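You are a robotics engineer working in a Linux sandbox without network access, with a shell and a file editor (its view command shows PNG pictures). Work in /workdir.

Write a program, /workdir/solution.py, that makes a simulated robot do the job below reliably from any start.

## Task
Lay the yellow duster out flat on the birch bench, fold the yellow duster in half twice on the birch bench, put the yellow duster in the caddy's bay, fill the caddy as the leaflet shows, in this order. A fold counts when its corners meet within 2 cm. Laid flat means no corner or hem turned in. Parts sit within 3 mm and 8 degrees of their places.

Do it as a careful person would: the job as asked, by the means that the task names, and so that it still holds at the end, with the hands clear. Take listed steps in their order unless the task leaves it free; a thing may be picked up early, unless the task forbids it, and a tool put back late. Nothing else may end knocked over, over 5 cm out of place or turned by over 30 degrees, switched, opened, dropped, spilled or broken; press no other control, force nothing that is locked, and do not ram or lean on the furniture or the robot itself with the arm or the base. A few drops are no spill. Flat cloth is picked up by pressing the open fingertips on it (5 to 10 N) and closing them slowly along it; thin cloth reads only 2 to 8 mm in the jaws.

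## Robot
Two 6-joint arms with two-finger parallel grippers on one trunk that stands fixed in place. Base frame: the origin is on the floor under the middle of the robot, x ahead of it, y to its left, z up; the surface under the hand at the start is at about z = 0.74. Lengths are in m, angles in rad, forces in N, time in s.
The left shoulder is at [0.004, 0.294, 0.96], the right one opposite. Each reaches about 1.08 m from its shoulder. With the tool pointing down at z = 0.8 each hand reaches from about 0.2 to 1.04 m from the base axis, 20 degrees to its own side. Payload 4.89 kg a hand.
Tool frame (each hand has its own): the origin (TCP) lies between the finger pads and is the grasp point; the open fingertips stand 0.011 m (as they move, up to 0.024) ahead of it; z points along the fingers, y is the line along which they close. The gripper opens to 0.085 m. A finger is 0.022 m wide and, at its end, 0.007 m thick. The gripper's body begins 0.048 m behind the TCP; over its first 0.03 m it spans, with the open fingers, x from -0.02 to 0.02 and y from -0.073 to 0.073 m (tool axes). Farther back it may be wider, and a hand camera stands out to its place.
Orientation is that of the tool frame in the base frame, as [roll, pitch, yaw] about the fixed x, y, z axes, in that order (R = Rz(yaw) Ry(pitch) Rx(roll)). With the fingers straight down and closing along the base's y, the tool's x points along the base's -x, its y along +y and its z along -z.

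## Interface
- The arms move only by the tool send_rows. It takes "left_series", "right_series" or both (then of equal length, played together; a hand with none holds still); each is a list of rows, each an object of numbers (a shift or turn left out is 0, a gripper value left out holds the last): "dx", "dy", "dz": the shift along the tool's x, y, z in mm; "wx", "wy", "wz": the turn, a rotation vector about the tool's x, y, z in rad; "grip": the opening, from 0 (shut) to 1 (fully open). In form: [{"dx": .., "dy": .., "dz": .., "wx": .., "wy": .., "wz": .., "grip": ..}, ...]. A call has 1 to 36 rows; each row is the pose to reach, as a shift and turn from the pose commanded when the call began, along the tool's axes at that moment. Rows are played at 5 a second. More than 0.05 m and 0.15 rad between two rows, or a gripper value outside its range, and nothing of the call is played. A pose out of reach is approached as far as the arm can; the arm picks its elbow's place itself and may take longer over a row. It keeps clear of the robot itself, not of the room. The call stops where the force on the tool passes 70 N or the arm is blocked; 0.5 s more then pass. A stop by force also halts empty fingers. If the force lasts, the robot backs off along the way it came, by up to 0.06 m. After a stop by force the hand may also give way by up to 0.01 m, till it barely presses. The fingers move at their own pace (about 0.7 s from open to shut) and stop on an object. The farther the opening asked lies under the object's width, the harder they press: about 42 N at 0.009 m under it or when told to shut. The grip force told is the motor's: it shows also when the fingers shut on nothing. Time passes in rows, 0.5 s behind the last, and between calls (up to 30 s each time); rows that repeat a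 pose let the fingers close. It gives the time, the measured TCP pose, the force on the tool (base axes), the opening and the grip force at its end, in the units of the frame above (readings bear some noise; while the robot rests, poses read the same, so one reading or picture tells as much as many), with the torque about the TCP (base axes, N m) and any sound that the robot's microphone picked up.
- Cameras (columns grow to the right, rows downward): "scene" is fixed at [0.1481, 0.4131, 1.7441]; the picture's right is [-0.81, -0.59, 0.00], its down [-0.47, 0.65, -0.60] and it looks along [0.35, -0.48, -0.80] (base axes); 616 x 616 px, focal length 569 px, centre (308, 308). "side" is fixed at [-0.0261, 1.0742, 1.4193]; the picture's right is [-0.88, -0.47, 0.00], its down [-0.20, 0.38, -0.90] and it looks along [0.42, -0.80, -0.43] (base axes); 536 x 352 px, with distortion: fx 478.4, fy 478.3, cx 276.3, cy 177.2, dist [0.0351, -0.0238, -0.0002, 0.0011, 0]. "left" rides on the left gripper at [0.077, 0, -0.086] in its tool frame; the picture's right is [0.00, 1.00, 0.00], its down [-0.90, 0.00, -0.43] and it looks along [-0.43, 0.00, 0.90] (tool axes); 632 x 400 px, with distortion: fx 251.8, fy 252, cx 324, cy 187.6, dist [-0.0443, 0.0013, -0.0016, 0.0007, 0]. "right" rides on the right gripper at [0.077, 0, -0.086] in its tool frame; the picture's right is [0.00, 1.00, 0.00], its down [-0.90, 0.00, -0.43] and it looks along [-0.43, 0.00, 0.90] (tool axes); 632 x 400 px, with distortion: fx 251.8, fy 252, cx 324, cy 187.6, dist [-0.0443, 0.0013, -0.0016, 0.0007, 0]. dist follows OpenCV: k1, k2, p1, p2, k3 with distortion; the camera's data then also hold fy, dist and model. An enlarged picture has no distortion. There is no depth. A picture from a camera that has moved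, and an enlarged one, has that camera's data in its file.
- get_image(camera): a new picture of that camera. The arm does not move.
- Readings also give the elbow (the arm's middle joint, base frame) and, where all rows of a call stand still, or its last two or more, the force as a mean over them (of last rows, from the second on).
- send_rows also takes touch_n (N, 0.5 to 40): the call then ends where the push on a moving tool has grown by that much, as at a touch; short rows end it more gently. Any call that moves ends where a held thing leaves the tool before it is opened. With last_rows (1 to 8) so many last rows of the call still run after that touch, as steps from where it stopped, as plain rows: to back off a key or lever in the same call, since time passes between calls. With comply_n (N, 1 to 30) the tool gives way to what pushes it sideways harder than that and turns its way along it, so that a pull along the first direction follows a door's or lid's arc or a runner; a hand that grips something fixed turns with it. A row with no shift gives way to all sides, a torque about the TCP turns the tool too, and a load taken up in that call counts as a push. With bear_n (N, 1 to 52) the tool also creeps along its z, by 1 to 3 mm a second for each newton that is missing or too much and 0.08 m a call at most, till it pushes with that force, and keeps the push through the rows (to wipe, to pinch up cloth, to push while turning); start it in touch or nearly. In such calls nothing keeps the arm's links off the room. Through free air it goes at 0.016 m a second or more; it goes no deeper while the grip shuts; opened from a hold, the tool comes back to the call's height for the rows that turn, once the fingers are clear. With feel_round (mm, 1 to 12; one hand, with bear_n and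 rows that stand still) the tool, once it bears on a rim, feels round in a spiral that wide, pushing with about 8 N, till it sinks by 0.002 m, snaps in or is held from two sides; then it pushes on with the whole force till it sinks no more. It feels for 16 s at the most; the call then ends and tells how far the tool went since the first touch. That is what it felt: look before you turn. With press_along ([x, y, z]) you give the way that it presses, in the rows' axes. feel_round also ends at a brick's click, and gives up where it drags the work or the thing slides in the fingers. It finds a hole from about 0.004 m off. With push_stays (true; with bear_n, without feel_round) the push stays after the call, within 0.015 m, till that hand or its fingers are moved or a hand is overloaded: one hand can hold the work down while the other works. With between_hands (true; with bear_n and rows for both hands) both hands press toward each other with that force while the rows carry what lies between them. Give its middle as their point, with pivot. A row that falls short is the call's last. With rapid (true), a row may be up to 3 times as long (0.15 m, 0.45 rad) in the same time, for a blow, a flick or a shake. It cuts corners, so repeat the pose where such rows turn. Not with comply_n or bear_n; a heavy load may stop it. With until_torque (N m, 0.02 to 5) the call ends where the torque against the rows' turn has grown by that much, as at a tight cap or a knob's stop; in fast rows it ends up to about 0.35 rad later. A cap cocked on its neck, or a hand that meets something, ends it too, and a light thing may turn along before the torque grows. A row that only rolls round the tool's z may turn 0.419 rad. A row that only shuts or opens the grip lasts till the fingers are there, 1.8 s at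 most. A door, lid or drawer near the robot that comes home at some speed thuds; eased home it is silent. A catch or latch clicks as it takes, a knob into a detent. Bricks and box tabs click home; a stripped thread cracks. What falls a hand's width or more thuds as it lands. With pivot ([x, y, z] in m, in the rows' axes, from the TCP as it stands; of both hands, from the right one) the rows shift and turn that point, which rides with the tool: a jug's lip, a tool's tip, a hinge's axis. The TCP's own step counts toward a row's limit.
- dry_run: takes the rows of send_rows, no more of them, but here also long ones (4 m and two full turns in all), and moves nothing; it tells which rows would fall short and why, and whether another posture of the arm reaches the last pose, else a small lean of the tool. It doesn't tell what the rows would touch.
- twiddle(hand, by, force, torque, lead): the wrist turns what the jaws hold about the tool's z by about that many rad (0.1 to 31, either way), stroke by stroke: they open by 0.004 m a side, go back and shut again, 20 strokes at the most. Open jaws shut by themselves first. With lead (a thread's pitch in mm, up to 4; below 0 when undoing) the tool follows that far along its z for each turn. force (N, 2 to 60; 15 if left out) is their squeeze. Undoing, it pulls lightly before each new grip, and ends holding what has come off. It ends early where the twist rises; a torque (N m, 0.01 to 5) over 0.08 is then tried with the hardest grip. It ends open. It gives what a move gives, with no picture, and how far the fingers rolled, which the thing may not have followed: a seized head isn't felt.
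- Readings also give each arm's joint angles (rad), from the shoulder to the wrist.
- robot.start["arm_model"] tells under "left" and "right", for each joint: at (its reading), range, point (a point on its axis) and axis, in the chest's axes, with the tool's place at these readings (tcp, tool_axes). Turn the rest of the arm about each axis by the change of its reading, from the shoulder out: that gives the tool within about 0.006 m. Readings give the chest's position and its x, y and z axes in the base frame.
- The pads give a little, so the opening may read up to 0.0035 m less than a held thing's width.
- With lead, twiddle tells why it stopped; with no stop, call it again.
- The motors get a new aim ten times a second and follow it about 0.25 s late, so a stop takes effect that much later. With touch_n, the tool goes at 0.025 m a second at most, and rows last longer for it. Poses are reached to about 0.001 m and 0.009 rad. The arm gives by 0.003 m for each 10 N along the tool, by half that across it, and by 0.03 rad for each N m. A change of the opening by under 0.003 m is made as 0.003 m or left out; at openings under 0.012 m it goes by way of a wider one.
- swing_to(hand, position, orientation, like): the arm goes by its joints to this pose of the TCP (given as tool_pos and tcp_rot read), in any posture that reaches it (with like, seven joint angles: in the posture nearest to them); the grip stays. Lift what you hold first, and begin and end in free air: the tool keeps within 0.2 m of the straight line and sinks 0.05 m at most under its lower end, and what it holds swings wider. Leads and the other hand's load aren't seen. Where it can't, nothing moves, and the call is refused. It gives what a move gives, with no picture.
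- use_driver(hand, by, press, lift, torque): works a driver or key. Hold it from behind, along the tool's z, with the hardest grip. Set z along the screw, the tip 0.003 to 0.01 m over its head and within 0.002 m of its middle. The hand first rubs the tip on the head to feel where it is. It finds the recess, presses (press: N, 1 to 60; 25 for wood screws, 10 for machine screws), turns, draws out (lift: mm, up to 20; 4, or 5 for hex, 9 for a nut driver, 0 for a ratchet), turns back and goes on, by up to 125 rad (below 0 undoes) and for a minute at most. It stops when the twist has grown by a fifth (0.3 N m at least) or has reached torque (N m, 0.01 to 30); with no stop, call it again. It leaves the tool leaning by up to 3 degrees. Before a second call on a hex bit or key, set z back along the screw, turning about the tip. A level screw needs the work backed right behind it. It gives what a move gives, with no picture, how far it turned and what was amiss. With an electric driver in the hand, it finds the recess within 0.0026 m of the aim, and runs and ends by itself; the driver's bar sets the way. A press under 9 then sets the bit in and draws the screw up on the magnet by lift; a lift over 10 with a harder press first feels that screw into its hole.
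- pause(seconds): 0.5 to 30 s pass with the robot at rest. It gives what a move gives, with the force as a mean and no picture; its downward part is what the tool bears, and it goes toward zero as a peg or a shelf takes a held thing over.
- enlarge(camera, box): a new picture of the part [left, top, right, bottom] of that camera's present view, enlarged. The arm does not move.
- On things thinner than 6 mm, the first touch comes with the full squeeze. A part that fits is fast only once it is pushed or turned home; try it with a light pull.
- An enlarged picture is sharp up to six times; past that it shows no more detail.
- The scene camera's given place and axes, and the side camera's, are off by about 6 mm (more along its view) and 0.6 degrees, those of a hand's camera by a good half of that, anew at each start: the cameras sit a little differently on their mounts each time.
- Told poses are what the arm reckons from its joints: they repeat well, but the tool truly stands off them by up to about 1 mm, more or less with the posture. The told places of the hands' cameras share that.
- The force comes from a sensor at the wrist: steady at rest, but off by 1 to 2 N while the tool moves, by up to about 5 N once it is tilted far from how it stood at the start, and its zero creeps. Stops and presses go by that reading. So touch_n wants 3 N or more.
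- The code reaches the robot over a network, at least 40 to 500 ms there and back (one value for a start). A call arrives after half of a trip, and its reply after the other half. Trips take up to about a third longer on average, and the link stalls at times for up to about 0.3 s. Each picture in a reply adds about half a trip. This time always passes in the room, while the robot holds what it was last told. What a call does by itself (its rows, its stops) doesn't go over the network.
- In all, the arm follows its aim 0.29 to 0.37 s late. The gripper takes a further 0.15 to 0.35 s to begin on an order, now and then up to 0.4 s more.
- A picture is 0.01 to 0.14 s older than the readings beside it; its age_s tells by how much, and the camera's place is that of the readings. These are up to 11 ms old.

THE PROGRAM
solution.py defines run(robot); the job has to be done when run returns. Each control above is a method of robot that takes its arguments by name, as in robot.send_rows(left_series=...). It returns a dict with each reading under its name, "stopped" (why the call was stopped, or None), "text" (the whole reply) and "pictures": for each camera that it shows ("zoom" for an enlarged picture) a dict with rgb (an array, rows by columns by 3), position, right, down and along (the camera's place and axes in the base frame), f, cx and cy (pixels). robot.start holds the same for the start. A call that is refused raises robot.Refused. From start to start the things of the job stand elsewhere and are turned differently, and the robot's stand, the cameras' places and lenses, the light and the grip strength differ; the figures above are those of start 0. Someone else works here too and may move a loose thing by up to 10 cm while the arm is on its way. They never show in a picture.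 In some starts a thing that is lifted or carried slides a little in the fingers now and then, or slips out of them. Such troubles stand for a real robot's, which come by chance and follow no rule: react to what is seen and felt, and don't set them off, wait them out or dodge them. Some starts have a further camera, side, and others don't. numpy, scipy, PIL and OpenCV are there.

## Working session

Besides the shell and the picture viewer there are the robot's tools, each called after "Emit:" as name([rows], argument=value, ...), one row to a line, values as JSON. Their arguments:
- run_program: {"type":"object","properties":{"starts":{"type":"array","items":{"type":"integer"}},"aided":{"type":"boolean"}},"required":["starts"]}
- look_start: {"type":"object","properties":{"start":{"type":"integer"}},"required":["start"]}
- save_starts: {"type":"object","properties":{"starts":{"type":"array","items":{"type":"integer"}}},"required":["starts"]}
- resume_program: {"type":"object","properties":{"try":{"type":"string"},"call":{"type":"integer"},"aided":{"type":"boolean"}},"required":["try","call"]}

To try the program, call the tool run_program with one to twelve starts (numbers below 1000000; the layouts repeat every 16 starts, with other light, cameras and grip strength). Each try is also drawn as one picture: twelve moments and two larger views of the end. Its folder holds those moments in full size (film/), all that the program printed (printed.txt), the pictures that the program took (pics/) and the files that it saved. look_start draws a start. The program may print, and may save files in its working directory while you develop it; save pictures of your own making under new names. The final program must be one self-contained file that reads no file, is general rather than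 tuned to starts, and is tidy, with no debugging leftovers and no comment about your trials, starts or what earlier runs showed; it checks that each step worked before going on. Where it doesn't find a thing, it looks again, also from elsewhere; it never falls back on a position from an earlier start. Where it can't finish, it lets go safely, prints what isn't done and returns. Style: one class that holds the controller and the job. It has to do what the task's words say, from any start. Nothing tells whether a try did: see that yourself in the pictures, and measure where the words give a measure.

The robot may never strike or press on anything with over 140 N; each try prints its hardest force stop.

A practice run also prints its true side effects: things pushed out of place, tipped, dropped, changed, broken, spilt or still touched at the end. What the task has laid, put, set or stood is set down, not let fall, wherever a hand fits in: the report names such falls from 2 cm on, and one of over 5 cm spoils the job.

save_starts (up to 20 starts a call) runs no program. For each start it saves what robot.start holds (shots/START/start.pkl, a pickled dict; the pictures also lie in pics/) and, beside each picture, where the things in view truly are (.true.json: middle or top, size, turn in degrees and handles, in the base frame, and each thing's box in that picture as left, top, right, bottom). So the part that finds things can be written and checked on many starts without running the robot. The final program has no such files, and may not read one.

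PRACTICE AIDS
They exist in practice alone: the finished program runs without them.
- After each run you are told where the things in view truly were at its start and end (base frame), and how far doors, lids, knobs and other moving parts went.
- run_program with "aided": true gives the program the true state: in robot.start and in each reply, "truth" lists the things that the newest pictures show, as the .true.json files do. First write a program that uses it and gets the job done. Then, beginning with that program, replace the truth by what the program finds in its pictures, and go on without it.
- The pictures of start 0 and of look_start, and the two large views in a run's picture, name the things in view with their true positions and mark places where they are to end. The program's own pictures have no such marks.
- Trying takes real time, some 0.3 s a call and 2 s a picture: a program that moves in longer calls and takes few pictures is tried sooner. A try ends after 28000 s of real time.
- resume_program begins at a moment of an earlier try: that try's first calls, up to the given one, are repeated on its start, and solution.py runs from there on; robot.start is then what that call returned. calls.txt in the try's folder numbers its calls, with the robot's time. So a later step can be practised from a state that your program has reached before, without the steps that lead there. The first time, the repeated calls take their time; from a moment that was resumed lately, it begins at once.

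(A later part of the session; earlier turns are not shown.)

View /workdir/v/a.png

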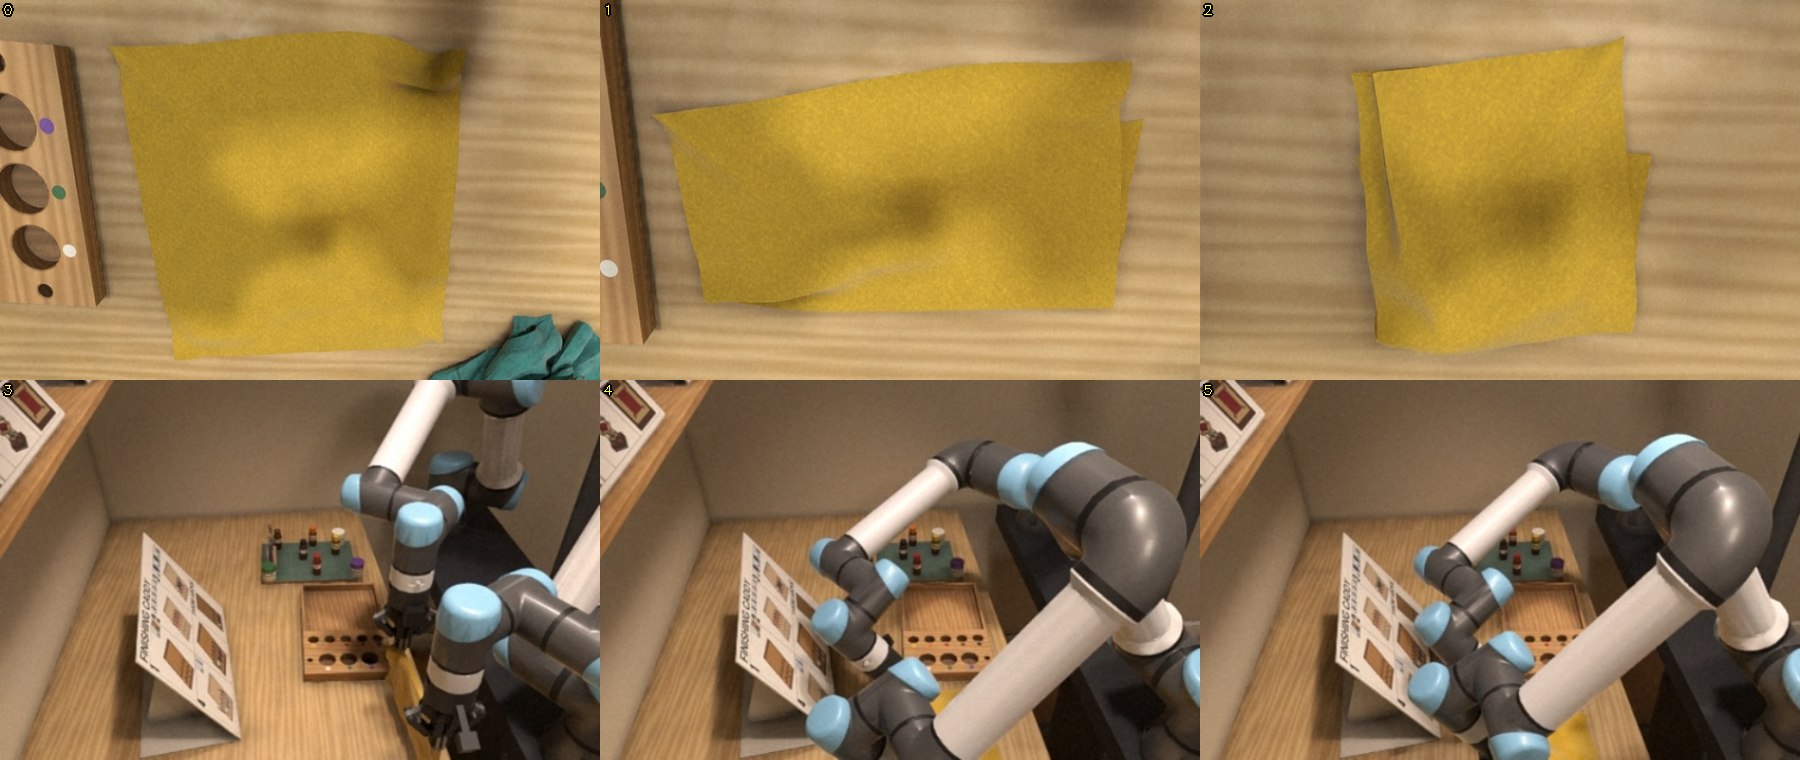

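```bash
cd /workdir/dev; ls -la src; wc -l src/*; cat build.sh; cat src/00_head.py src/10_geom.py
```

```text
total 124
drwxr-xr-x 2 agent agent  4096 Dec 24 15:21 .
drwxr-xr-x 3 agent agent  4096 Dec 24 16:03 ..
-rw-r--r-- 1 agent agent   852 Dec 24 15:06 00_head.py
-rw-r--r-- 1 agent agent  6098 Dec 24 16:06 10_geom.py
-rw-r--r-- 1 agent agent  3382 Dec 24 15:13 20_cam.py
-rw-r--r-- 1 agent agent  4441 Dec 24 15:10 25_paint.py
-rw-r--r-- 1 agent agent  3506 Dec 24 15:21 27_room.py
-rw-r--r-- 1 agent agent  5473 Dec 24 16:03 30_caddy.py
-rw-r--r-- 1 agent agent  4300 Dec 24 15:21 35_duster.py
-rw-r--r-- 1 agent agent  9933 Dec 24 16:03 40_parts.py
-rw-r--r-- 1 agent agent  7326 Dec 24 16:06 50_ctl.py
-rw-r--r-- 1 agent agent 11376 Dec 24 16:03 55_room.py
-rw-r--r-- 1 agent agent 12424 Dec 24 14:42 60_cloth.py
-rw-r--r-- 1 agent agent 16879 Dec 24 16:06 70_fill.py
-rw-r--r-- 1 agent agent    44 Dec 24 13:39 90_run.py
   22 src/00_head.py
  154 src/10_geom.py
   65 src/20_cam.py
   92 src/25_paint.py
   65 src/27_room.py
  108 src/30_caddy.py
   77 src/35_duster.py
  165 src/40_parts.py
  136 src/50_ctl.py
  189 src/55_room.py
  197 src/60_cloth.py
  278 src/70_fill.py
    4 src/90_run.py
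 1552 total
#!/bin/bash
# usage: build.sh [experiment.py]
cd /workdir/dev
if [ -n "$1" ]; then cat $(ls src/[0-8]*.py) devlib.py "$@" > ../solution.py; else cat src/*.py > ../solution.py; fi
cat $(ls src/[0-8]*.py) > lib.py
python3 -m py_compile ../solution.py && echo built $(wc -l < ../solution.py) lines $(date +%T)
"""Lay out and fold a duster, put it in a caddy, and fill the caddy with bottles, jars and brushes.

A hand's pose is the vector [x, y, z, yaw, lean x, lean y]: the tool points down, is turned by
yaw about the vertical (at 0 its camera is on the robot's side) and then leans so that the
fingers point along the horizontal vector 'lean', by that vector's length in rad.
"""
import functools
import itertools
from types import SimpleNamespace

import cv2
import numpy as np
from scipy import ndimage, optimize, spatial
from scipy.spatial.transform import Rotation

BENCH = 0.74                       # height of the bench top
BENCH_SIZE = (0.81, 1.31)
SHELF = (0.6, 0.55)                # its front edge, behind and above the front edge of the bench
HANDS = ("left", "right")
OPEN = 0.085
DOWN = np.diag([-1.0, 1.0, -1.0])
UP = np.array([0.0, 0.0, 1.0])


# ---------------------------------------------------------------- geometry

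def unit(v):
    v = np.asarray(v, float)
    return v / np.maximum(np.linalg.norm(v, axis=-1, keepdims=True), 1e-12)


def length(v):
    return np.linalg.norm(v, axis=-1)


def wrap(angle):
    return (angle + np.pi) % (2 * np.pi) - np.pi


def heading(v):
    v = np.asarray(v)
    return np.arctan2(v[..., 1], v[..., 0])


def way(angle):
    """The horizontal unit vector with this heading."""
    return np.stack([np.cos(angle), np.sin(angle)], -1)


def across(v):
    """A horizontal vector turned a quarter turn to the left."""
    v = np.asarray(v)
    return np.stack([-v[..., 1], v[..., 0]], -1)


def turned(v, angle):
    v = np.asarray(v, float)
    return v * np.cos(angle) + across(v) * np.sin(angle)


def at_height(xy, z):
    xy = np.asarray(xy, float)[..., :2]
    return np.concatenate([xy, np.broadcast_to(np.asarray(z, float)[..., None], xy.shape[:-1] + (1,))], -1)


def box_round(middle, half):
    """The corners of an upright box."""
    return middle + np.array(list(itertools.product((-1, 1), repeat=3))) * half


def pose_of(place, yaw=0.0, lean=(0.0, 0.0)):
    return np.array([*place, yaw, *lean], float)


def raised(pose, by, along=UP):
    return pose + np.concatenate([by * along, np.zeros(3)])


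def axes_of(pose):
    """The tool's axes (as columns) at a pose, or at each of many."""
    pose = np.asarray(pose, float)
    flat = pose.reshape(-1, 6)
    swing = Rotation.from_rotvec(np.stack([flat[:, 5], -flat[:, 4], 0 * flat[:, 4]], 1))
    twist = Rotation.from_rotvec(flat[:, 3:4] * UP)
    return ((swing * twist).as_matrix() @ DOWN).reshape(pose.shape[:-1] + (3, 3))


def lean_along(direction):
    return unit(direction[:2]) * np.arccos(np.clip(-direction[2], -1, 1))


def pose_from(place, axes):
    lean = lean_along(axes[:, 2])
    twist = Rotation.from_rotvec([-lean[1], lean[0], 0]).as_matrix() @ axes @ DOWN
    return pose_of(place, heading(twist[:, 0]), lean)


def tip_reach(opening):
    """How far the fingertips stand ahead of the TCP at this opening."""
    return np.sqrt(0.0575 ** 2 - (opening / 2 - 0.0055) ** 2) - 0.033


def tip_pose(tip, yaw, lean, opening):
    """The pose that has the middle of the fingertips at this place."""
    pose = pose_of(tip, yaw, lean)
    pose[:3] -= tip_reach(opening) * axes_of(pose)[:, 2]
    return pose


def hand_balls(opening):
    """Balls (x, y, z, radius in the tool frame) that cover the gripper and its camera."""
    half, tip = opening / 2, tip_reach(opening)
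    balls = [(0, 0, -0.092, 0.040), (0, 0, -0.125, 0.042), (0.05, 0, -0.112, 0.018)]
    balls += [(0.082 + dx, dy, -0.098 + dx * 0.48, 0.019) for dx in (-0.011, 0.011) for dy in (-0.011, 0.011)]
    for side in (-1, 1):
        balls += [(x, side * (half + 0.0037), tip - z, 0.0037)
                  for x in (-0.0075, 0, 0.0075) for z in (0.0037, 0.010, 0.017, 0.025, 0.033)]
        balls += [(x, side * (half + y), tip - z, r) for x in (-0.007, 0.007)
                  for y, z, r in ((0.006, 0.030, 0.006), (0.009, 0.039, 0.008), (0.018, 0.048, 0.009),
                                  (0.024, 0.058, 0.008))]
        balls += [(0, side * (0.045 + half * 0.35), -0.062, 0.016), (0, side * (0.012 + half / 2), -0.058, 0.02)]
    return np.array(balls)


def arm_balls(shoulder, poses):
    """Balls that cover the arm at each pose, their radii, and how far each pose is within reach.

    The arm is solved in the posture that it starts in, with the elbow up.
    """
    side = np.sign(shoulder[1])
    axes = axes_of(poses)
    along = axes[:, :, 2]
    wrist = poses[:, :3] - 0.242 * along
    span = length(wrist[:, :2] - shoulder[:2])
    pan = heading(wrist[:, :2] - shoulder[:2]) + side * np.arcsin(np.minimum(0.134 / span, 1))
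    ahead = at_height(way(pan), 0.0)
    inward = -side * np.cross(UP, ahead)
    link = unit(np.cross(along, -side * inward))
    knuckle = wrist - 0.1 * link
    out, up = np.sum((knuckle - shoulder) * ahead, 1), knuckle[:, 2] - shoulder[2]
    reach = np.hypot(out, up)
    rise = np.arctan2(up, out) + np.arccos(np.clip((0.425 ** 2 + reach ** 2 - 0.392 ** 2) / (0.85 * reach), -1, 1))
    elbow = shoulder + 0.425 * (np.cos(rise)[:, None] * ahead + np.sin(rise)[:, None] * UP)
    forearm_end = knuckle - 0.134 * inward
    roll = np.arctan2(np.sum(np.cross(link, axes[:, :, 0]) * along, 1), -np.sum(link * axes[:, :, 0], 1))
    within = np.min([0.812 - reach, reach - 0.162 + 0.65 * np.minimum(up, 0), out - 0.07, span - 0.19,
                     knuckle[:, 0] - 0.11, (2.98 - np.abs(roll)) * 0.1], 0)
    capsules = [(shoulder + 0.04 * inward, shoulder + 0.16 * inward, 0.062, 3),
                (shoulder + 0.138 * inward, elbow + 0.138 * inward, 0.052, 8),
                (elbow + 0.15 * inward, elbow + 0.02 * inward, 0.06, 3),
                (elbow + 0.007 * inward, forearm_end + 0.007 * inward, 0.041, 10),
                (forearm_end - 0.013 * inward, knuckle, 0.042, 5),
                (knuckle - 0.02 * link, wrist, 0.042, 4),
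                (wrist - 0.02 * along, wrist + 0.09 * along, 0.043, 4)]
    centres = np.stack([a + (b - a) * t for a, b, _, n in capsules for t in np.linspace(0, 1, n)], 1)
    return centres, np.array([r for _, _, r, n in capsules for _ in range(n)]), within


def box_gap(points, centre, yaw, half):
    """Distance of points from a box that is turned about the vertical."""
    offset = points - centre
    local = np.concatenate([turned(offset[..., :2], -yaw), offset[..., 2:]], -1)
    beyond = np.abs(local) - half
    return length(np.maximum(beyond, 0)) + np.minimum(beyond.max(-1), 0)


def hull_gap(points, faces):
    """Distance of points from a convex body, by the planes of its faces."""
    return (points @ faces[:, :3].T + faces[:, 3]).max(-1)


def cylinder_gap(points, foot, axis, height, radius):
    offset = points - foot
    up = offset @ axis
    beyond = np.stack([length(offset - up[..., None] * axis) - radius, np.abs(up - height / 2) - height / 2], -1)
    return length(np.maximum(beyond, 0)) + np.minimum(beyond.max(-1), 0)
```

```bash
cd /workdir/dev; cat src/20_cam.py src/25_paint.py src/35_duster.py
```

```text
# ---------------------------------------------------------------- pictures

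def project(view, points):
    """Pixel places (column, row) of points in a view."""
    local = (np.asarray(points, float) - view.eye) @ view.axes.T
    depth = np.maximum(local[..., 2], 1e-3)
    x, y = np.clip(local[..., 0] / depth, -2, 2), np.clip(local[..., 1] / depth, -2, 2)
    k1, k2, p1, p2, k3 = view.dist
    r2 = x * x + y * y
    gain = 1 + r2 * (k1 + r2 * (k2 + r2 * k3))
    u = x * gain + 2 * p1 * x * y + p2 * (r2 + 2 * x * x)
    v = y * gain + p1 * (r2 + 2 * y * y) + 2 * p2 * x * y
    return np.stack([u * view.focal[0], v * view.focal[1]], -1) + view.centre


def sample(image, pixels):
    """An image's values at pixel places, zero outside of it."""
    flat = np.asarray(pixels, np.float32).reshape(-1, 2)
    count = len(flat)
    grid = np.resize(flat, (count // 1024 + 1, 1024, 2))
    values = cv2.remap(image, grid, None, cv2.INTER_LINEAR).reshape((-1,) + image.shape[2:])
    return values[:count].reshape(np.shape(pixels)[:-1] + image.shape[2:])


def plan_grid(low, high, step):
    """The places (x, y) of the cells of a map of the bench; rows run along x."""
    return np.stack(np.meshgrid(np.arange(low[0], high[0], step), np.arange(low[1], high[1], step), indexing="ij"), -1)


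def tones(rgb):
    """Log brightness, redness (red over green) and yellowness (green over blue) of colours."""
    logs = np.log(np.asarray(rgb, np.float32) + 4)
    return np.stack([logs.mean(-1), logs[..., 0] - logs[..., 1], logs[..., 1] - logs[..., 2]], -1)


def height_map(views, grid, heights):
    """For each cell of a map, the height at which the grain of the surface agrees best between views, and how well."""
    greys = [np.log(view.rgb.astype(np.float32).sum(-1) + 12) for view in views]
    scores = []
    for height in heights:
        grains = []
        for view, grey in zip(views, greys):
            grain = sample(grey, project(view, at_height(grid, height)))
            grain = cv2.GaussianBlur(grain, (0, 0), 0.6) - cv2.GaussianBlur(grain, (0, 0), 2.0)
            grains.append(grain / np.sqrt(cv2.GaussianBlur(grain * grain, (0, 0), 2.2) + 1e-7))
        products = np.sum(grains, 0) ** 2 - np.sum(np.square(grains), 0)
        scores.append(cv2.GaussianBlur(products / (len(views) * (len(views) - 1)), (0, 0), 3.0))
    weights = np.exp(25 * (scores - np.max(scores, 0))) * (np.abs(heights[:, None, None] - heights[np.argmax(scores, 0)]) < 0.003)
    return np.tensordot(heights, weights, 1) / weights.sum(0), np.max(scores, 0)


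def mounted(view, mount):
    """The view with its camera shifted and turned by the mount's error, in the camera's axes."""
    axes = Rotation.from_rotvec(mount[3:]).as_matrix() @ view.told_axes
    return SimpleNamespace(**{**vars(view), "eye": view.told_eye + mount[:3] @ view.told_axes, "axes": axes})


def view_from(picture):
    left, _, right = np.linalg.svd(np.array([picture["right"], picture["down"], picture["along"]], float))
    return SimpleNamespace(rgb=np.ascontiguousarray(picture["rgb"]), told_eye=np.array(picture["position"], float),
                           told_axes=left @ right, focal=(picture["f"], picture.get("fy", picture["f"])),
                           centre=np.array([picture["cx"], picture["cy"]]) - 0.5,
                           dist=np.array(picture.get("dist", np.zeros(5)), float))


# ---------------------------------------------------------------- colours

# Tones in full light as differences from the bench's, their spread, and the share of sheen that may lie on them.
PAINTS = {"wood": ((0.0, 0.0, 0.0), 0.035, 0.2),
          "board": ((-0.2, -0.35, -0.21), 0.04, 0.05),
          "shirt": ((-0.55, -0.7, -0.22), 0.08, 0.03),
          "duster": ((-0.25, 0.04, 0.68), 0.1, 0.0),
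          "white": ((0.35, -0.14, -0.21), 0.035, 0.3),
          "cream": ((0.25, -0.13, -0.12), 0.035, 0.3),
          "amber": ((-1.25, 0.28, 0.25), 0.08, 0.06),
          "pine": ((-0.3, 0.06, 1.25), 0.08, 0.6),
          "cherry": ((-0.6, 0.55, 0.9), 0.08, 0.6),
          "mahogany": ((-0.65, 1.1, -0.05), 0.08, 0.6),
          "walnut": ((-0.9, 0.3, 0.22), 0.06, 0.6),
          "ebony": ((-1.45, -0.16, -0.22), 0.05, 0.6),
          "dark": ((-0.7, -0.68, 0.16), 0.08, 0.4),
          "gilt": ((-0.5, 0.2, -0.92), 0.08, 0.6),
          "brush": ((-0.85, -0.45, -0.65), 0.1, 0.15)}
SHEEN = np.array([0.0, -0.17, -0.3])
SHADE = np.array([1.0, -0.06, -0.12])
TONE_LOW, TONE_STEP, TONE_CELLS = np.array([-3.3, -1.8, -1.4]), np.array([0.15, 0.025, 0.025]), np.array([32, 140, 140])


def tone_cells(tone):
    return tuple(np.moveaxis(np.clip(np.round((tone - TONE_LOW) / TONE_STEP), 0, TONE_CELLS - 1).astype(int), -1, 0))


@functools.cache
def paint_table(paint):
    """How likely the paint is to show each tone, in light or shade, with or without sheen."""
    tone, spread, gloss = PAINTS[paint]
    to_logs = np.array([[3, 3, 3], [2, -1, -1], [1, 1, -2]]) / 3
    lit = np.exp(2.2 * (tone + np.linspace(-0.9, 0.2, 60)[:, None, None] * SHADE) @ to_logs)
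    sheen = gloss * np.linspace(0, 1, 200)[:, None] ** 5 * np.exp(2.2 * SHEEN @ to_logs)
    table = np.zeros(TONE_CELLS, np.float32)
    np.add.at(table, tone_cells(np.log(lit + sheen) / 2.2 @ np.linalg.inv(to_logs)), 1 / 12000)
    return ndimage.gaussian_filter(table, np.array([0.17, spread, spread]) / TONE_STEP) / float(TONE_STEP.prod())


@functools.cache
def chance_table(paint):
    """The chance that a tone belongs to the paint rather than to another or to something unknown."""
    others = sum(paint_table(other) * (1 if other in ("wood", "board") else 0.2) for other in PAINTS if other != paint)
    return paint_table(paint) / (paint_table(paint) + others + 0.05)


def chances(view, points, paints):
    """For each of the paints, the chance that a view shows it at these points; nan where it doesn't show them."""
    pixels = project(view, points)
    cells = tone_cells(tones(sample(view.rgb, pixels)) - view.wood)
    seen = sample(view.clear, pixels) == 255
    return [np.where(seen, chance_table(paint)[cells], np.nan) for paint in paints]


def average(values, axis=0, blank=0.0):
    """The mean of the values that are known."""
    known = ~np.isnan(values)
    return (np.where(known, values, 0).sum(axis) + 1e-3 * blank) / (known.sum(axis) + 1e-3)


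def paint_map(views, points, paint):
    return average([chances(view, points, [paint])[0] for view in views])


def wood_tone(views):
    """The tone of the bench in full light, as the camera of these views from above shows it."""
    grid = at_height(plan_grid((0.4, -0.55), (0.68, 0.6), 0.004), BENCH)
    tone = np.vstack([tones(sample(view.rgb, project(view, grid)))[sample(view.clear, project(view, grid)) == 255]
                      for view in views])
    tone = tone[tone[:, 1] > np.percentile(tone[:, 1], 60) - 0.12]
    tone = tone - (tone[:, :1] - np.percentile(tone[:, 0], 75)) * SHADE
    return np.percentile(tone, 40, axis=0)


def clear_of_fingers(view, pose, opening):
    """A mask of the part of a hand camera's picture that the gripper leaves free."""
    balls = hand_balls(opening)
    centres = pose[:3] + balls[:, :3] @ axes_of(pose).T
    depths = (centres - view.eye) @ view.axes[2]
    clear = np.full(view.rgb.shape[:2], 255, np.uint8)
    for pixel, depth, ball in zip(project(view, centres), depths, balls):
        if ball[2] > -0.08:
            cv2.circle(clear, np.round(pixel).astype(int).tolist(), int(view.focal[0] * (ball[3] + 0.005) / depth), 0, -1)
    return clear


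def hide(view, points):
    """Leave out of a view what lies behind the convex body with these corners."""
    edges = [np.linspace(a, b, 12) for a, b in itertools.combinations(points, 2)]
    cv2.fillConvexPoly(view.clear, cv2.convexHull(np.int32(project(view, np.vstack(edges)))), 0)


# ---------------------------------------------------------------- the duster

DUSTER = 0.28                      # its side
STRIDE = 0.002                     # between the points of its outline


def duster_cover(view, grid):
    """From 0 to 1: how surely the duster covers each cell of a map of the bench in a view."""
    rgb = sample(view.rgb, project(view, at_height(grid, BENCH + 0.001)))
    tone = tones(cv2.GaussianBlur(rgb.astype(np.float32), (0, 0), 0.8))
    yellow = tone[..., 2] - tone[..., 1]
    wood = np.percentile(yellow[(rgb.max(-1) > 50) & (tone[..., 1] > 0.1)], 20)
    return np.clip((yellow - wood - 0.1) / 0.4, 0, 1) * (tone[..., 1] > 0) * (rgb.max(-1) > 12)


def trace_duster(views, grid):
    """The duster's outline (anticlockwise), its thickness just inside each point of that, and its map of heights."""
    step = grid[1, 0, 0] - grid[0, 0, 0]
    cover = np.mean([duster_cover(view, grid) for view in views], 0)
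    mask = largest_patch(ndimage.binary_opening(cover > 0.5))
    heights, agreement = height_map(views, grid, BENCH + np.concatenate([np.arange(-2, 12), np.arange(12, 56, 1.5)]) / 1000)
    heights = np.where(agreement > 0.15, heights - BENCH, 0.02)
    contours = cv2.findContours(np.uint8(mask), cv2.RETR_EXTERNAL, cv2.CHAIN_APPROX_NONE)[0]
    cells = ndimage.gaussian_filter1d(max(contours, key=len)[:, 0, ::-1] * 1.0, 1.5, axis=0, mode="wrap")
    if np.sum(across(cells) * np.roll(cells, -1, 0)) < 0:
        cells = cells[::-1]
    run = np.concatenate([[0], np.cumsum(length(np.diff(cells, axis=0)))])
    cells = np.stack([np.interp(np.arange(0, run[-1], STRIDE / step), run, column) for column in cells.T], 1)
    inward = way(corner_angles(cells, 0.012)[1])
    thickness = np.median([ndimage.map_coordinates(heights, (cells + inward * depth / step).T, order=0)
                           for depth in (0.005, 0.008, 0.011)], 0)
    return SimpleNamespace(outline=grid[0, 0] + cells * step, thickness=thickness, cells=grid[mask], heights=heights[mask],
                           H=heights, A=agreement, cover=cover)


def corner_angles(outline, span=0.022):
    """The inner angle at each point of an outline, and the heading that halves it."""
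    count = round(span / STRIDE)
    ahead, behind = (heading(np.roll(outline, shift, 0) - outline) for shift in (-count, count))
    angles = (behind - ahead) % (2 * np.pi)
    return angles, ahead + angles / 2


def find_hems(duster):
    """Stretches of the outline to take the duster by, the most promising first.

    Each is a pair of (place, inward heading, whether it is a corner); the cloth lies to the left of it.
    """
    outline, count = duster.outline, len(duster.outline)
    thin = np.clip((0.007 - duster.thickness) / 0.004, 0, 1)
    angles, inward = corner_angles(outline)
    corners = np.flatnonzero((angles == ndimage.minimum_filter1d(angles, 15, mode="wrap")) & (angles < 2.1))
    sure = np.exp(-(np.maximum(angles - 1.6, 0) / 0.35) ** 2) * (0.5 + 0.5 * ndimage.uniform_filter1d(thin, 21, mode="wrap"))
    ends = sorted({*corners, *(i for i in range(0, count, 6) if angles[i] > 2.3)})
    hems = []
    for first, last in itertools.permutations(ends, 2):
        between = np.arange(first, first + (last - first) % count + 1) % count
        run = len(between) * STRIDE
        if length(outline[last] - outline[first]) < 0.085 or run > 1.08 * DUSTER or not {first, last} & {*corners}:
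            continue
        kink = np.abs(angles[between[10:-10]] - np.pi).max()
        chance = (0.35 + 0.65 * np.clip(thin[between].mean() / 0.45, 0, 1)) / (1 + (kink / 0.6) ** 4)
        worth = run + sum(0.1 * sure[i] if i in corners else 0.04 * (thin[i] - 1) for i in (first, last))
        hems.append((chance * worth, [(outline[i], inward[i], i in corners) for i in (first, last)]))
    chosen = []
    for score, hem in sorted(hems, key=lambda hem: -hem[0]):
        if all(max(length(a[0] - b[0]) for a, b in zip(hem, other)) > 0.025 for _, other in chosen):
            chosen.append((score, hem))
    return chosen


def four_corners(outline):
    """The corners (anticlockwise) of a four-sided outline."""
    slant = np.radians(cv2.minAreaRect(np.float32(outline))[2]) + np.pi / 4
    return outline[np.argmax(outline @ way(slant + np.arange(4) * np.pi / 2).T, 0)]
```

```bash
cd /workdir/dev; cat src/50_ctl.py src/55_room.py
```

```text
class CaddyJob:
    """Controls the two arms and does the job with them."""

    def __init__(self, robot):
        self.robot = robot
        self.reading = dict(robot.start)
        chest = np.array(self.reading["chest axes"]).T
        self.shoulder = {hand: self.reading["chest position"] + chest @ robot.start["arm_model"][hand]["point"][0]
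                         for hand in HANDS}
        self.aim = {hand: self.measured(hand) for hand in HANDS}
        self.aim_known = dict.fromkeys(HANDS, True)
        self.opening = dict.fromkeys(HANDS, OPEN)
        self.mount = {hand: np.zeros(6) for hand in HANDS}
        self.wood = dict.fromkeys(HANDS)
        self.corner = None          # the bench's near right corner
        self.caddy = None           # x, y and yaw
        self.board = None           # x, y and yaw
        self.blocks = {}            # hulls round the things that stay where they are
        self.parts = [SimpleNamespace(paint=paint, kind=kind, socket=socket, foot=None, axis=UP, seated=False, tried=[])
                      for paint, kind, socket in PARTS]
        self.load = None            # the part in the right hand, with its foot and axis in the tool frame

    # ------------------------------------------------------------ moving

    def measured(self, hand):
        axes = Rotation.from_euler("xyz", self.reading[hand + "_tcp_rot"]).as_matrix()
        return self.unwound(hand, pose_from(self.reading[hand + "_tool_pos"], axes))

    def force(self, hand):
        return np.array(self.reading[hand + "_contact_force"])

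    def width(self, hand):
        return self.reading[hand + "_grip_width"]

    def pan(self, hand, wrist):
        """The heading of the arm when its wrist is over this place."""
        out = wrist[..., :2] - self.shoulder[hand][:2]
        return heading(out) + np.sign(self.shoulder[hand][1]) * np.arcsin(np.minimum(0.134 / length(out), 1))

    def unwound(self, hand, poses):
        """The same poses, with yaw counted from the middle of the wrist's range."""
        poses = np.array(poses, float)
        pan = self.pan(hand, poses[..., :3] - 0.242 * axes_of(poses)[..., 2])
        poses[..., 3] = pan + wrap(poses[..., 3] - pan)
        return poses

    def play(self, rows, grips=None, **options):
        """Send each hand through its poses, one a row; tells why the robot stopped early, if it did."""
        count = len(next(iter(rows.values())))
        for first in range(0, count, 36):
            series = {}
            for hand, poses in rows.items():
                poses = np.asarray(poses)[first:first + 36]
                axes = axes_of(self.aim[hand])
                steps = np.hstack([(poses[:, :3] - self.aim[hand][:3]) @ axes * 1000,
                                   Rotation.from_matrix(axes.T @ axes_of(poses)).as_rotvec()])
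                series[hand + "_series"] = [dict(zip(("dx", "dy", "dz", "wx", "wy", "wz"), step))
                                            for step in steps.tolist()]
                if grips is not None:
                    for row, opening in zip(series[hand + "_series"], grips[first:first + 36]):
                        row["grip"] = float(np.clip(opening / OPEN, 0, 1))
                        self.opening[hand] = opening
                self.aim[hand] = poses[-1].copy()
            reply = self.robot.send_rows(**series, **options)
            self.reading.update(reply)
            for hand in rows:
                cut_short = reply["stopped"] or "bear_n" in options or hand + " hand out of reach" in reply["text"]
                if cut_short or not self.aim_known[hand]:
                    self.aim[hand] = self.measured(hand)
                    self.aim_known[hand] = not cut_short and length(self.force(hand)) < 3
            if reply["stopped"]:
                return reply["stopped"]
        return None

    def rows_through(self, goals, speed, starts=None):
        """Rows that lead each hand through its waypoints, all in step, easing in and out."""
        ways = {hand: np.vstack([(starts or self.aim)[hand], poses]) for hand, poses in goals.items()}
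        for points in ways.values():
            points[:, 3] = np.unwrap(points[:, 3])
        legs = [np.diff(points, axis=0) for points in ways.values()]
        spans = np.max([np.maximum(length(leg[:, :3]) / speed, (np.abs(leg[:, 3]) + length(leg[:, 4:])) / 0.72)
                        for leg in legs], 0) + 1e-6
        knots = np.concatenate([[0], np.cumsum(spans)])
        count = int(np.ceil(knots[-1] * 5))
        pace = np.array([0.5] + [1.0] * (count - 1) + [0.5]) if count > 2 else np.ones(count)
        times = np.cumsum(pace) / pace.sum() * knots[-1]
        return {hand: np.stack([np.interp(times, knots, column) for column in points.T], 1)
                for hand, points in ways.items()}

    def move(self, goals, speed=0.24, grip=None, **options):
        rows = self.rows_through(goals, speed)
        count = len(next(iter(rows.values())))
        return self.play(rows, None if grip is None else [grip] * count, **options)

    def set_grip(self, hands, openings, **options):
        """Work the fingers through these openings while the hands stand still."""
        return self.play({hand: [self.aim[hand]] * len(openings) for hand in hands}, openings, **options)

    # ------------------------------------------------------------ looking

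    def look(self, hand, at=None):
        """A picture from a hand's camera; given points, an enlarged one that just shows them."""
        if at is None:
            picture = self.robot.get_image(camera=hand)["pictures"][hand]
        else:
            whole = self.camera_of(hand)
            pixels = project(whole, at)
            size = np.array(whole.rgb.shape[1::-1])
            low, high = pixels.min(0), pixels.max(0)
            half = size / 2 * np.clip(np.max((high - low) / size), 1 / 6, 1)
            middle = np.clip((low + high) / 2, half, size - half)
            box = np.round([*(middle - half), *(middle + half)]).astype(int).tolist()
            picture = self.robot.enlarge(camera=hand, box=box)["pictures"]["zoom"]
        view = mounted(view_from(picture), self.mount[hand])
        view.wood, view.clear = self.wood[hand], clear_of_fingers(view, self.measured(hand), self.width(hand))
        return view

    def camera_of(self, hand, pose=None):
        """The hand's camera as it would stand at a pose."""
        view, start = view_from(self.robot.start["pictures"][hand]), self.robot.start
        first = Rotation.from_euler("xyz", start[hand + "_tcp_rot"]).as_matrix()
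        pose = self.aim[hand] if pose is None else pose
        change = axes_of(pose) @ first.T
        view.told_eye = pose[:3] + change @ (view.told_eye - start[hand + "_tool_pos"])
        view.told_axes = view.told_axes @ change.T
        return mounted(view, self.mount[hand])

    @staticmethod
    def viewpoint(target, distance, yaw, slant=(0.0, 0.0)):
        """The pose that has the target in the clear part of the picture, seen along a slant from above."""
        axes = axes_of(pose_of(target, yaw, slant))
        axes = axes @ Rotation.from_rotvec([0, 0.2, 0]).as_matrix()
        sight = axes_of(pose_of(target, yaw, slant))[:, 2]
        return pose_from(target - distance * sight - axes @ [0.077, 0, -0.086], axes)

    # ------------------------------------------------------------ keeping clear

    def balls(self, hand, poses, opening):
        """Centres and radii of balls that cover a hand, its load and its arm at each pose, and the reserve of reach."""
        poses, own = np.atleast_2d(poses), hand_balls(opening)
        if self.load and hand == "right":
            kind = self.load.part.kind
            heights = np.arange(0.6 * kind.radius, kind.height, 0.008)[:, None]
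            own = np.vstack([own, np.hstack([self.load.foot + heights * self.load.axis, 0 * heights + kind.radius])])
        centres, radii, within = arm_balls(self.shoulder[hand], poses)
        placed = poses[:, None, :3] + own[:, :3] @ axes_of(poses).transpose(0, 2, 1)
        return np.concatenate([placed, centres], 1), np.concatenate([own[:, 3], radii]), within

    def room_gap(self, points, but=None):
        """How far points are from the walls, the shelf and the things on the bench, but for one part."""
        x, y, z = np.moveaxis(points - at_height(self.corner, BENCH), -1, 0)
        gaps = [y, BENCH_SIZE[0] - x, np.maximum(SHELF[0] - x, SHELF[1] - z)]
        gaps += [hull_gap(points, hull.equations) for hull in self.blocks.values()]
        if self.caddy is not None:
            gaps.append(np.maximum(box_gap(points, at_height(self.caddy, BENCH), self.caddy[2], [*CADDY_HALF, CADDY_TOP - BENCH]),
                                   -box_gap(points, on_caddy(self.caddy, BAY_MIDDLE, BENCH), self.caddy[2], [*BAY_HALF, 1])))
        if self.board is not None:
            gaps.append(box_gap(points, at_height(self.board, BENCH), self.board[2], [*BOARD_HALF, BOARD_TOP - BENCH]))
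            gaps.append(box_gap(points, on_caddy(self.board, HOLDER[0], BOARD_TOP), self.board[2], HOLDER[1]))
        gaps += [cylinder_gap(points, part.foot, part.axis, part.kind.height, max(part.kind.radius, 0.009))
                 for part in self.parts if part.foot is not None and part is not but]
        return np.min(gaps, 0)

    def gaps(self, hand, poses, opening, but=None):
        """For each pose and each ball of the hand and arm, its gap to the room; below zero where out of reach."""
        centres, radii, within = self.balls(hand, poses, opening)
        gaps = self.room_gap(centres, but)
        gaps = np.where(radii > 0.01, np.minimum(gaps, centres[..., 2] - BENCH), gaps) - radii
        return np.where(within[:, None] > 0, gaps, within[:, None] - 0.1)

    def clearance(self, hand, poses, opening, but=None):
        return self.gaps(hand, poses, opening, but).min(1)

    def apart(self, left, right, opening, crosswise=False):
        """The gap between the two arms at pairs of poses, or at every left pose with every right one."""
        (a, a_radii, _), (b, b_radii, _) = self.balls("left", left, opening), self.balls("right", right, opening)
        in_a, in_b = ((radii > 0.007) | (np.arange(len(radii)) % 7 == 0) for radii in (a_radii, b_radii))
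        a, b, both = a[:, in_a], b[:, in_b], a_radii[in_a, None] + b_radii[in_b]

        def gaps(one, other):
            squares = np.sum(one ** 2, -1)[..., None] + np.sum(other ** 2, -1)[..., None, :]
            return (np.sqrt(np.abs(squares - 2 * one @ np.swapaxes(other, -1, -2))) - both).min((-1, -2))

        return np.array([gaps(one, b) for one in a]) if crosswise else gaps(a, b)

    def leeway(self, rows, opening, but=None):
        """For each row, the least gap to the room and between the arms; a hand without rows stands still."""
        left, right = (rows.get(hand, self.aim[hand]) for hand in HANDS)
        return np.min([self.apart(left, right, opening),
                       *(self.clearance(hand, poses, opening, but) for hand, poses in rows.items())], 0)

    def legs_to(self, goals, opening, margin=0.014):
        """The stops (up, across, down) of the lowest clear way from where the hands are to their goals."""
        ends = {hand: self.unwound(hand, [self.aim[hand], goal]) for hand, goal in goals.items()}
        lowest = min(poses[:, 2].min() for poses in ends.values())
        at_ends = self.leeway(ends, opening) - 0.002
        detours = itertools.product([0, *np.arange(lowest + 0.02, 1.0, 0.02), 1.03, 1.12], (0, -0.08, 0.08, -0.16, 0.2))
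        ways = []
        for height, aside in sorted(detours, key=lambda detour: max(detour[0], lowest) + 2 * abs(detour[1])):
            stops = {}
            for hand, (first, last) in ends.items():
                middle = raised((first + last) / 2, aside, np.array([-0.5, np.sign(self.shoulder[hand][1]), 0]))
                stops[hand] = np.array([first, middle, last, last])
                stops[hand][:3, 2] = np.maximum(stops[hand][:3, 2], height)
            rows = self.rows_through(stops, 0.06)
            run = np.cumsum(np.max([length(np.diff(poses[:, :4], axis=0, prepend=poses[:1, :4]) * (1, 1, 1, 0.05))
                                    for poses in rows.values()], 0))
            needed = np.minimum(margin, np.minimum(at_ends[0] + 0.08 * run, at_ends[1] + 0.08 * (run[-1] - run)))
            gaps = self.leeway(rows, opening)
            ways.append((np.min(gaps - needed), gaps.min(), stops))
            if ways[-1][0] >= 0:
                break
        spare, gap, stops = max(ways, key=lambda tried: tried[0])
        if spare < 0 and gap < min(0.002, *at_ends):
            raise RuntimeError("there is no clear way for the arm")
        return [{hand: poses[leg] for hand, poses in stops.items()} for leg in ([0], [1, 2], [3])]

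    def travel(self, goals, grip=None):
        """Bring hands to their goals through free air, by a detour where the straight way isn't clear."""
        rows, starts = {hand: [] for hand in goals}, self.aim
        for leg in self.legs_to(goals, max(map(self.width, goals)) if grip is None else grip):
            for hand, poses in self.rows_through(leg, 0.24, starts).items():
                rows[hand] += [*poses, poses[-1]]
            starts = {hand: poses[-1] for hand, poses in leg.items()}
        stopped = self.play(rows, None if grip is None else [grip] * len(rows[hand]))
        if stopped or any(length(self.measured(hand)[:3] - goal[:3]) > 0.01 for hand, goal in goals.items()):
            raise RuntimeError(f"the arm didn't get to its goal: {stopped or 'out of reach'}")

    def parked(self, hand):
        return pose_of((0.38, 0.36 * np.sign(self.shoulder[hand][1]), 1.04))

    def face(self, hand, target, distance, slant=(0.0, 0.0), yaw=0.0):
        """Bring a hand's camera before a target, as nearly from this side as there is room; the other hand gives way."""
        other = HANDS[hand == "left"]
        if length(self.aim[other][:3] - self.parked(other)[:3]) > 0.02:
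            self.travel({other: self.parked(other)})
        shifts = plan_grid((-0.6, -0.6), (0.61, 0.61), 0.1).reshape(-1, 2)
        for shift in shifts[np.argsort(length(shifts))]:
            goal = {hand: self.viewpoint(target, distance, yaw, slant + shift)}
            if self.leeway(goal, OPEN).min() > 0.025:
                return self.travel(goal, None if self.load else OPEN)
        raise RuntimeError("the camera can't be brought into place")

    def look_round(self, hand, target, half, distance, slants):
        """Enlarged views of a box round the target, along each of these slants."""
        views = []
        for slant in slants:
            self.face(hand, target, distance, np.array(slant))
            views.append(self.look(hand, box_round(target, half)))
        return views

    # ------------------------------------------------------------ the survey

    def survey(self):
        """Look over the bench from high up, and find the things on it and the errors of the hands' cameras."""
        views = {hand: [] for hand in HANDS}
        for x, sides, slant in ((0.46, (0.5, -0.36), 0.0), (0.76, (0.42, -0.2), 0.4)):
            self.move({hand: self.viewpoint(at_height((x, y), BENCH), 0.55, 0, (slant, 0)) for hand, y in zip(HANDS, sides)})
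            for hand in HANDS:
                views[hand].append(self.look(hand))
        self.move({"left": self.viewpoint(at_height((0.5, 0.06), BENCH), 0.52, 0), "right": self.parked("right")})
        views["left"].append(self.look("left"))
        for hand in HANDS:
            self.wood[hand] = wood_tone(views[hand])
            for view in views[hand]:
                view.wood = self.wood[hand]
        views = views["left"] + views["right"]
        self.corner = find_corner(views)
        hulls = {"leaflet": find_leaflet(views, self.corner), "shirt": find_shirt(views, self.corner)}
        self.blocks = {name: hull for name, hull in hulls.items() if hull}
        self.find_caddy("left")
        for hand in HANDS:
            self.calibrate(hand)

    def find_caddy(self, hand):
        """Search the bench for the caddy, beginning where it was last seen."""
        places = [self.corner + (0.22, y) for y in (0.68, 0.45, 0.9)]
        for near in places if self.caddy is None else [self.caddy[:2], *places]:
            for slant in ((0, 0), (0.2, -0.3)):
                view, = self.look_round(hand, at_height(near, CADDY_TOP), (0.22, 0.24, 0), 0.48, [slant])
                caddy, count = search_caddy(view, near - 0.26, near + 0.26)
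                if count > 3.5:
                    return self.put_caddy(caddy)
        raise RuntimeError("the caddy isn't to be seen")

    def put_caddy(self, caddy):
        """Note the caddy's pose, and with it those of the parts in it."""
        self.caddy = caddy
        for part in self.parts:
            if part.seated:
                part.foot, part.axis = on_caddy(caddy, part.socket, SOCKET_FLOOR), UP

    def sight_caddy(self, view, tolerance=0.0006):
        """The view with the numbers and pixel places of the caddy's dots in it, or None if it shows too few."""
        caddy = self.caddy
        for _ in range(2):
            numbers, pixels = sight_dots(view, caddy)
            if len(numbers) >= 3:
                caddy, _, miss = fit_caddy([(view, numbers, pixels)], caddy)
                if miss < tolerance:
                    self.put_caddy(caddy)
                    return view, numbers, pixels
            middle = on_caddy(self.caddy, DOT_PLACES.mean(0))[:2]
            caddy = search_caddy(view, middle - 0.17, middle + 0.17)[0]
        return None

    def calibrate(self, hand):
        """Find how the hand's camera sits on its mount, from views of the caddy's dots with the hand turned."""
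        side = np.sign(self.shoulder[hand][1])
        for _ in range(3):
            sightings = []
            for yaw, slant in ((0, (0, 0)), (1.5, (0.2, -0.2 * side)), (-1.5, (0.2, -0.2 * side))):
                middle = on_caddy(self.caddy, DOT_PLACES.mean(0))
                self.face(hand, middle, 0.27, np.array(slant), yaw - 0.4 * side)
                sightings.append(self.sight_caddy(self.look(hand, box_round(middle, (0.11, 0.11, 0))), 0.003))
            if all(sightings):
                caddy, mount, miss = fit_caddy(sightings, self.caddy, self.mount[hand])
                self.log('cal', hand, caddy, mount, miss, [len(s[1]) for s in sightings])
                if miss < 0.0005:
                    self.mount[hand] = mount
                    return self.put_caddy(caddy)
            self.find_caddy(hand)
        raise RuntimeError("the caddy can't be measured")
```

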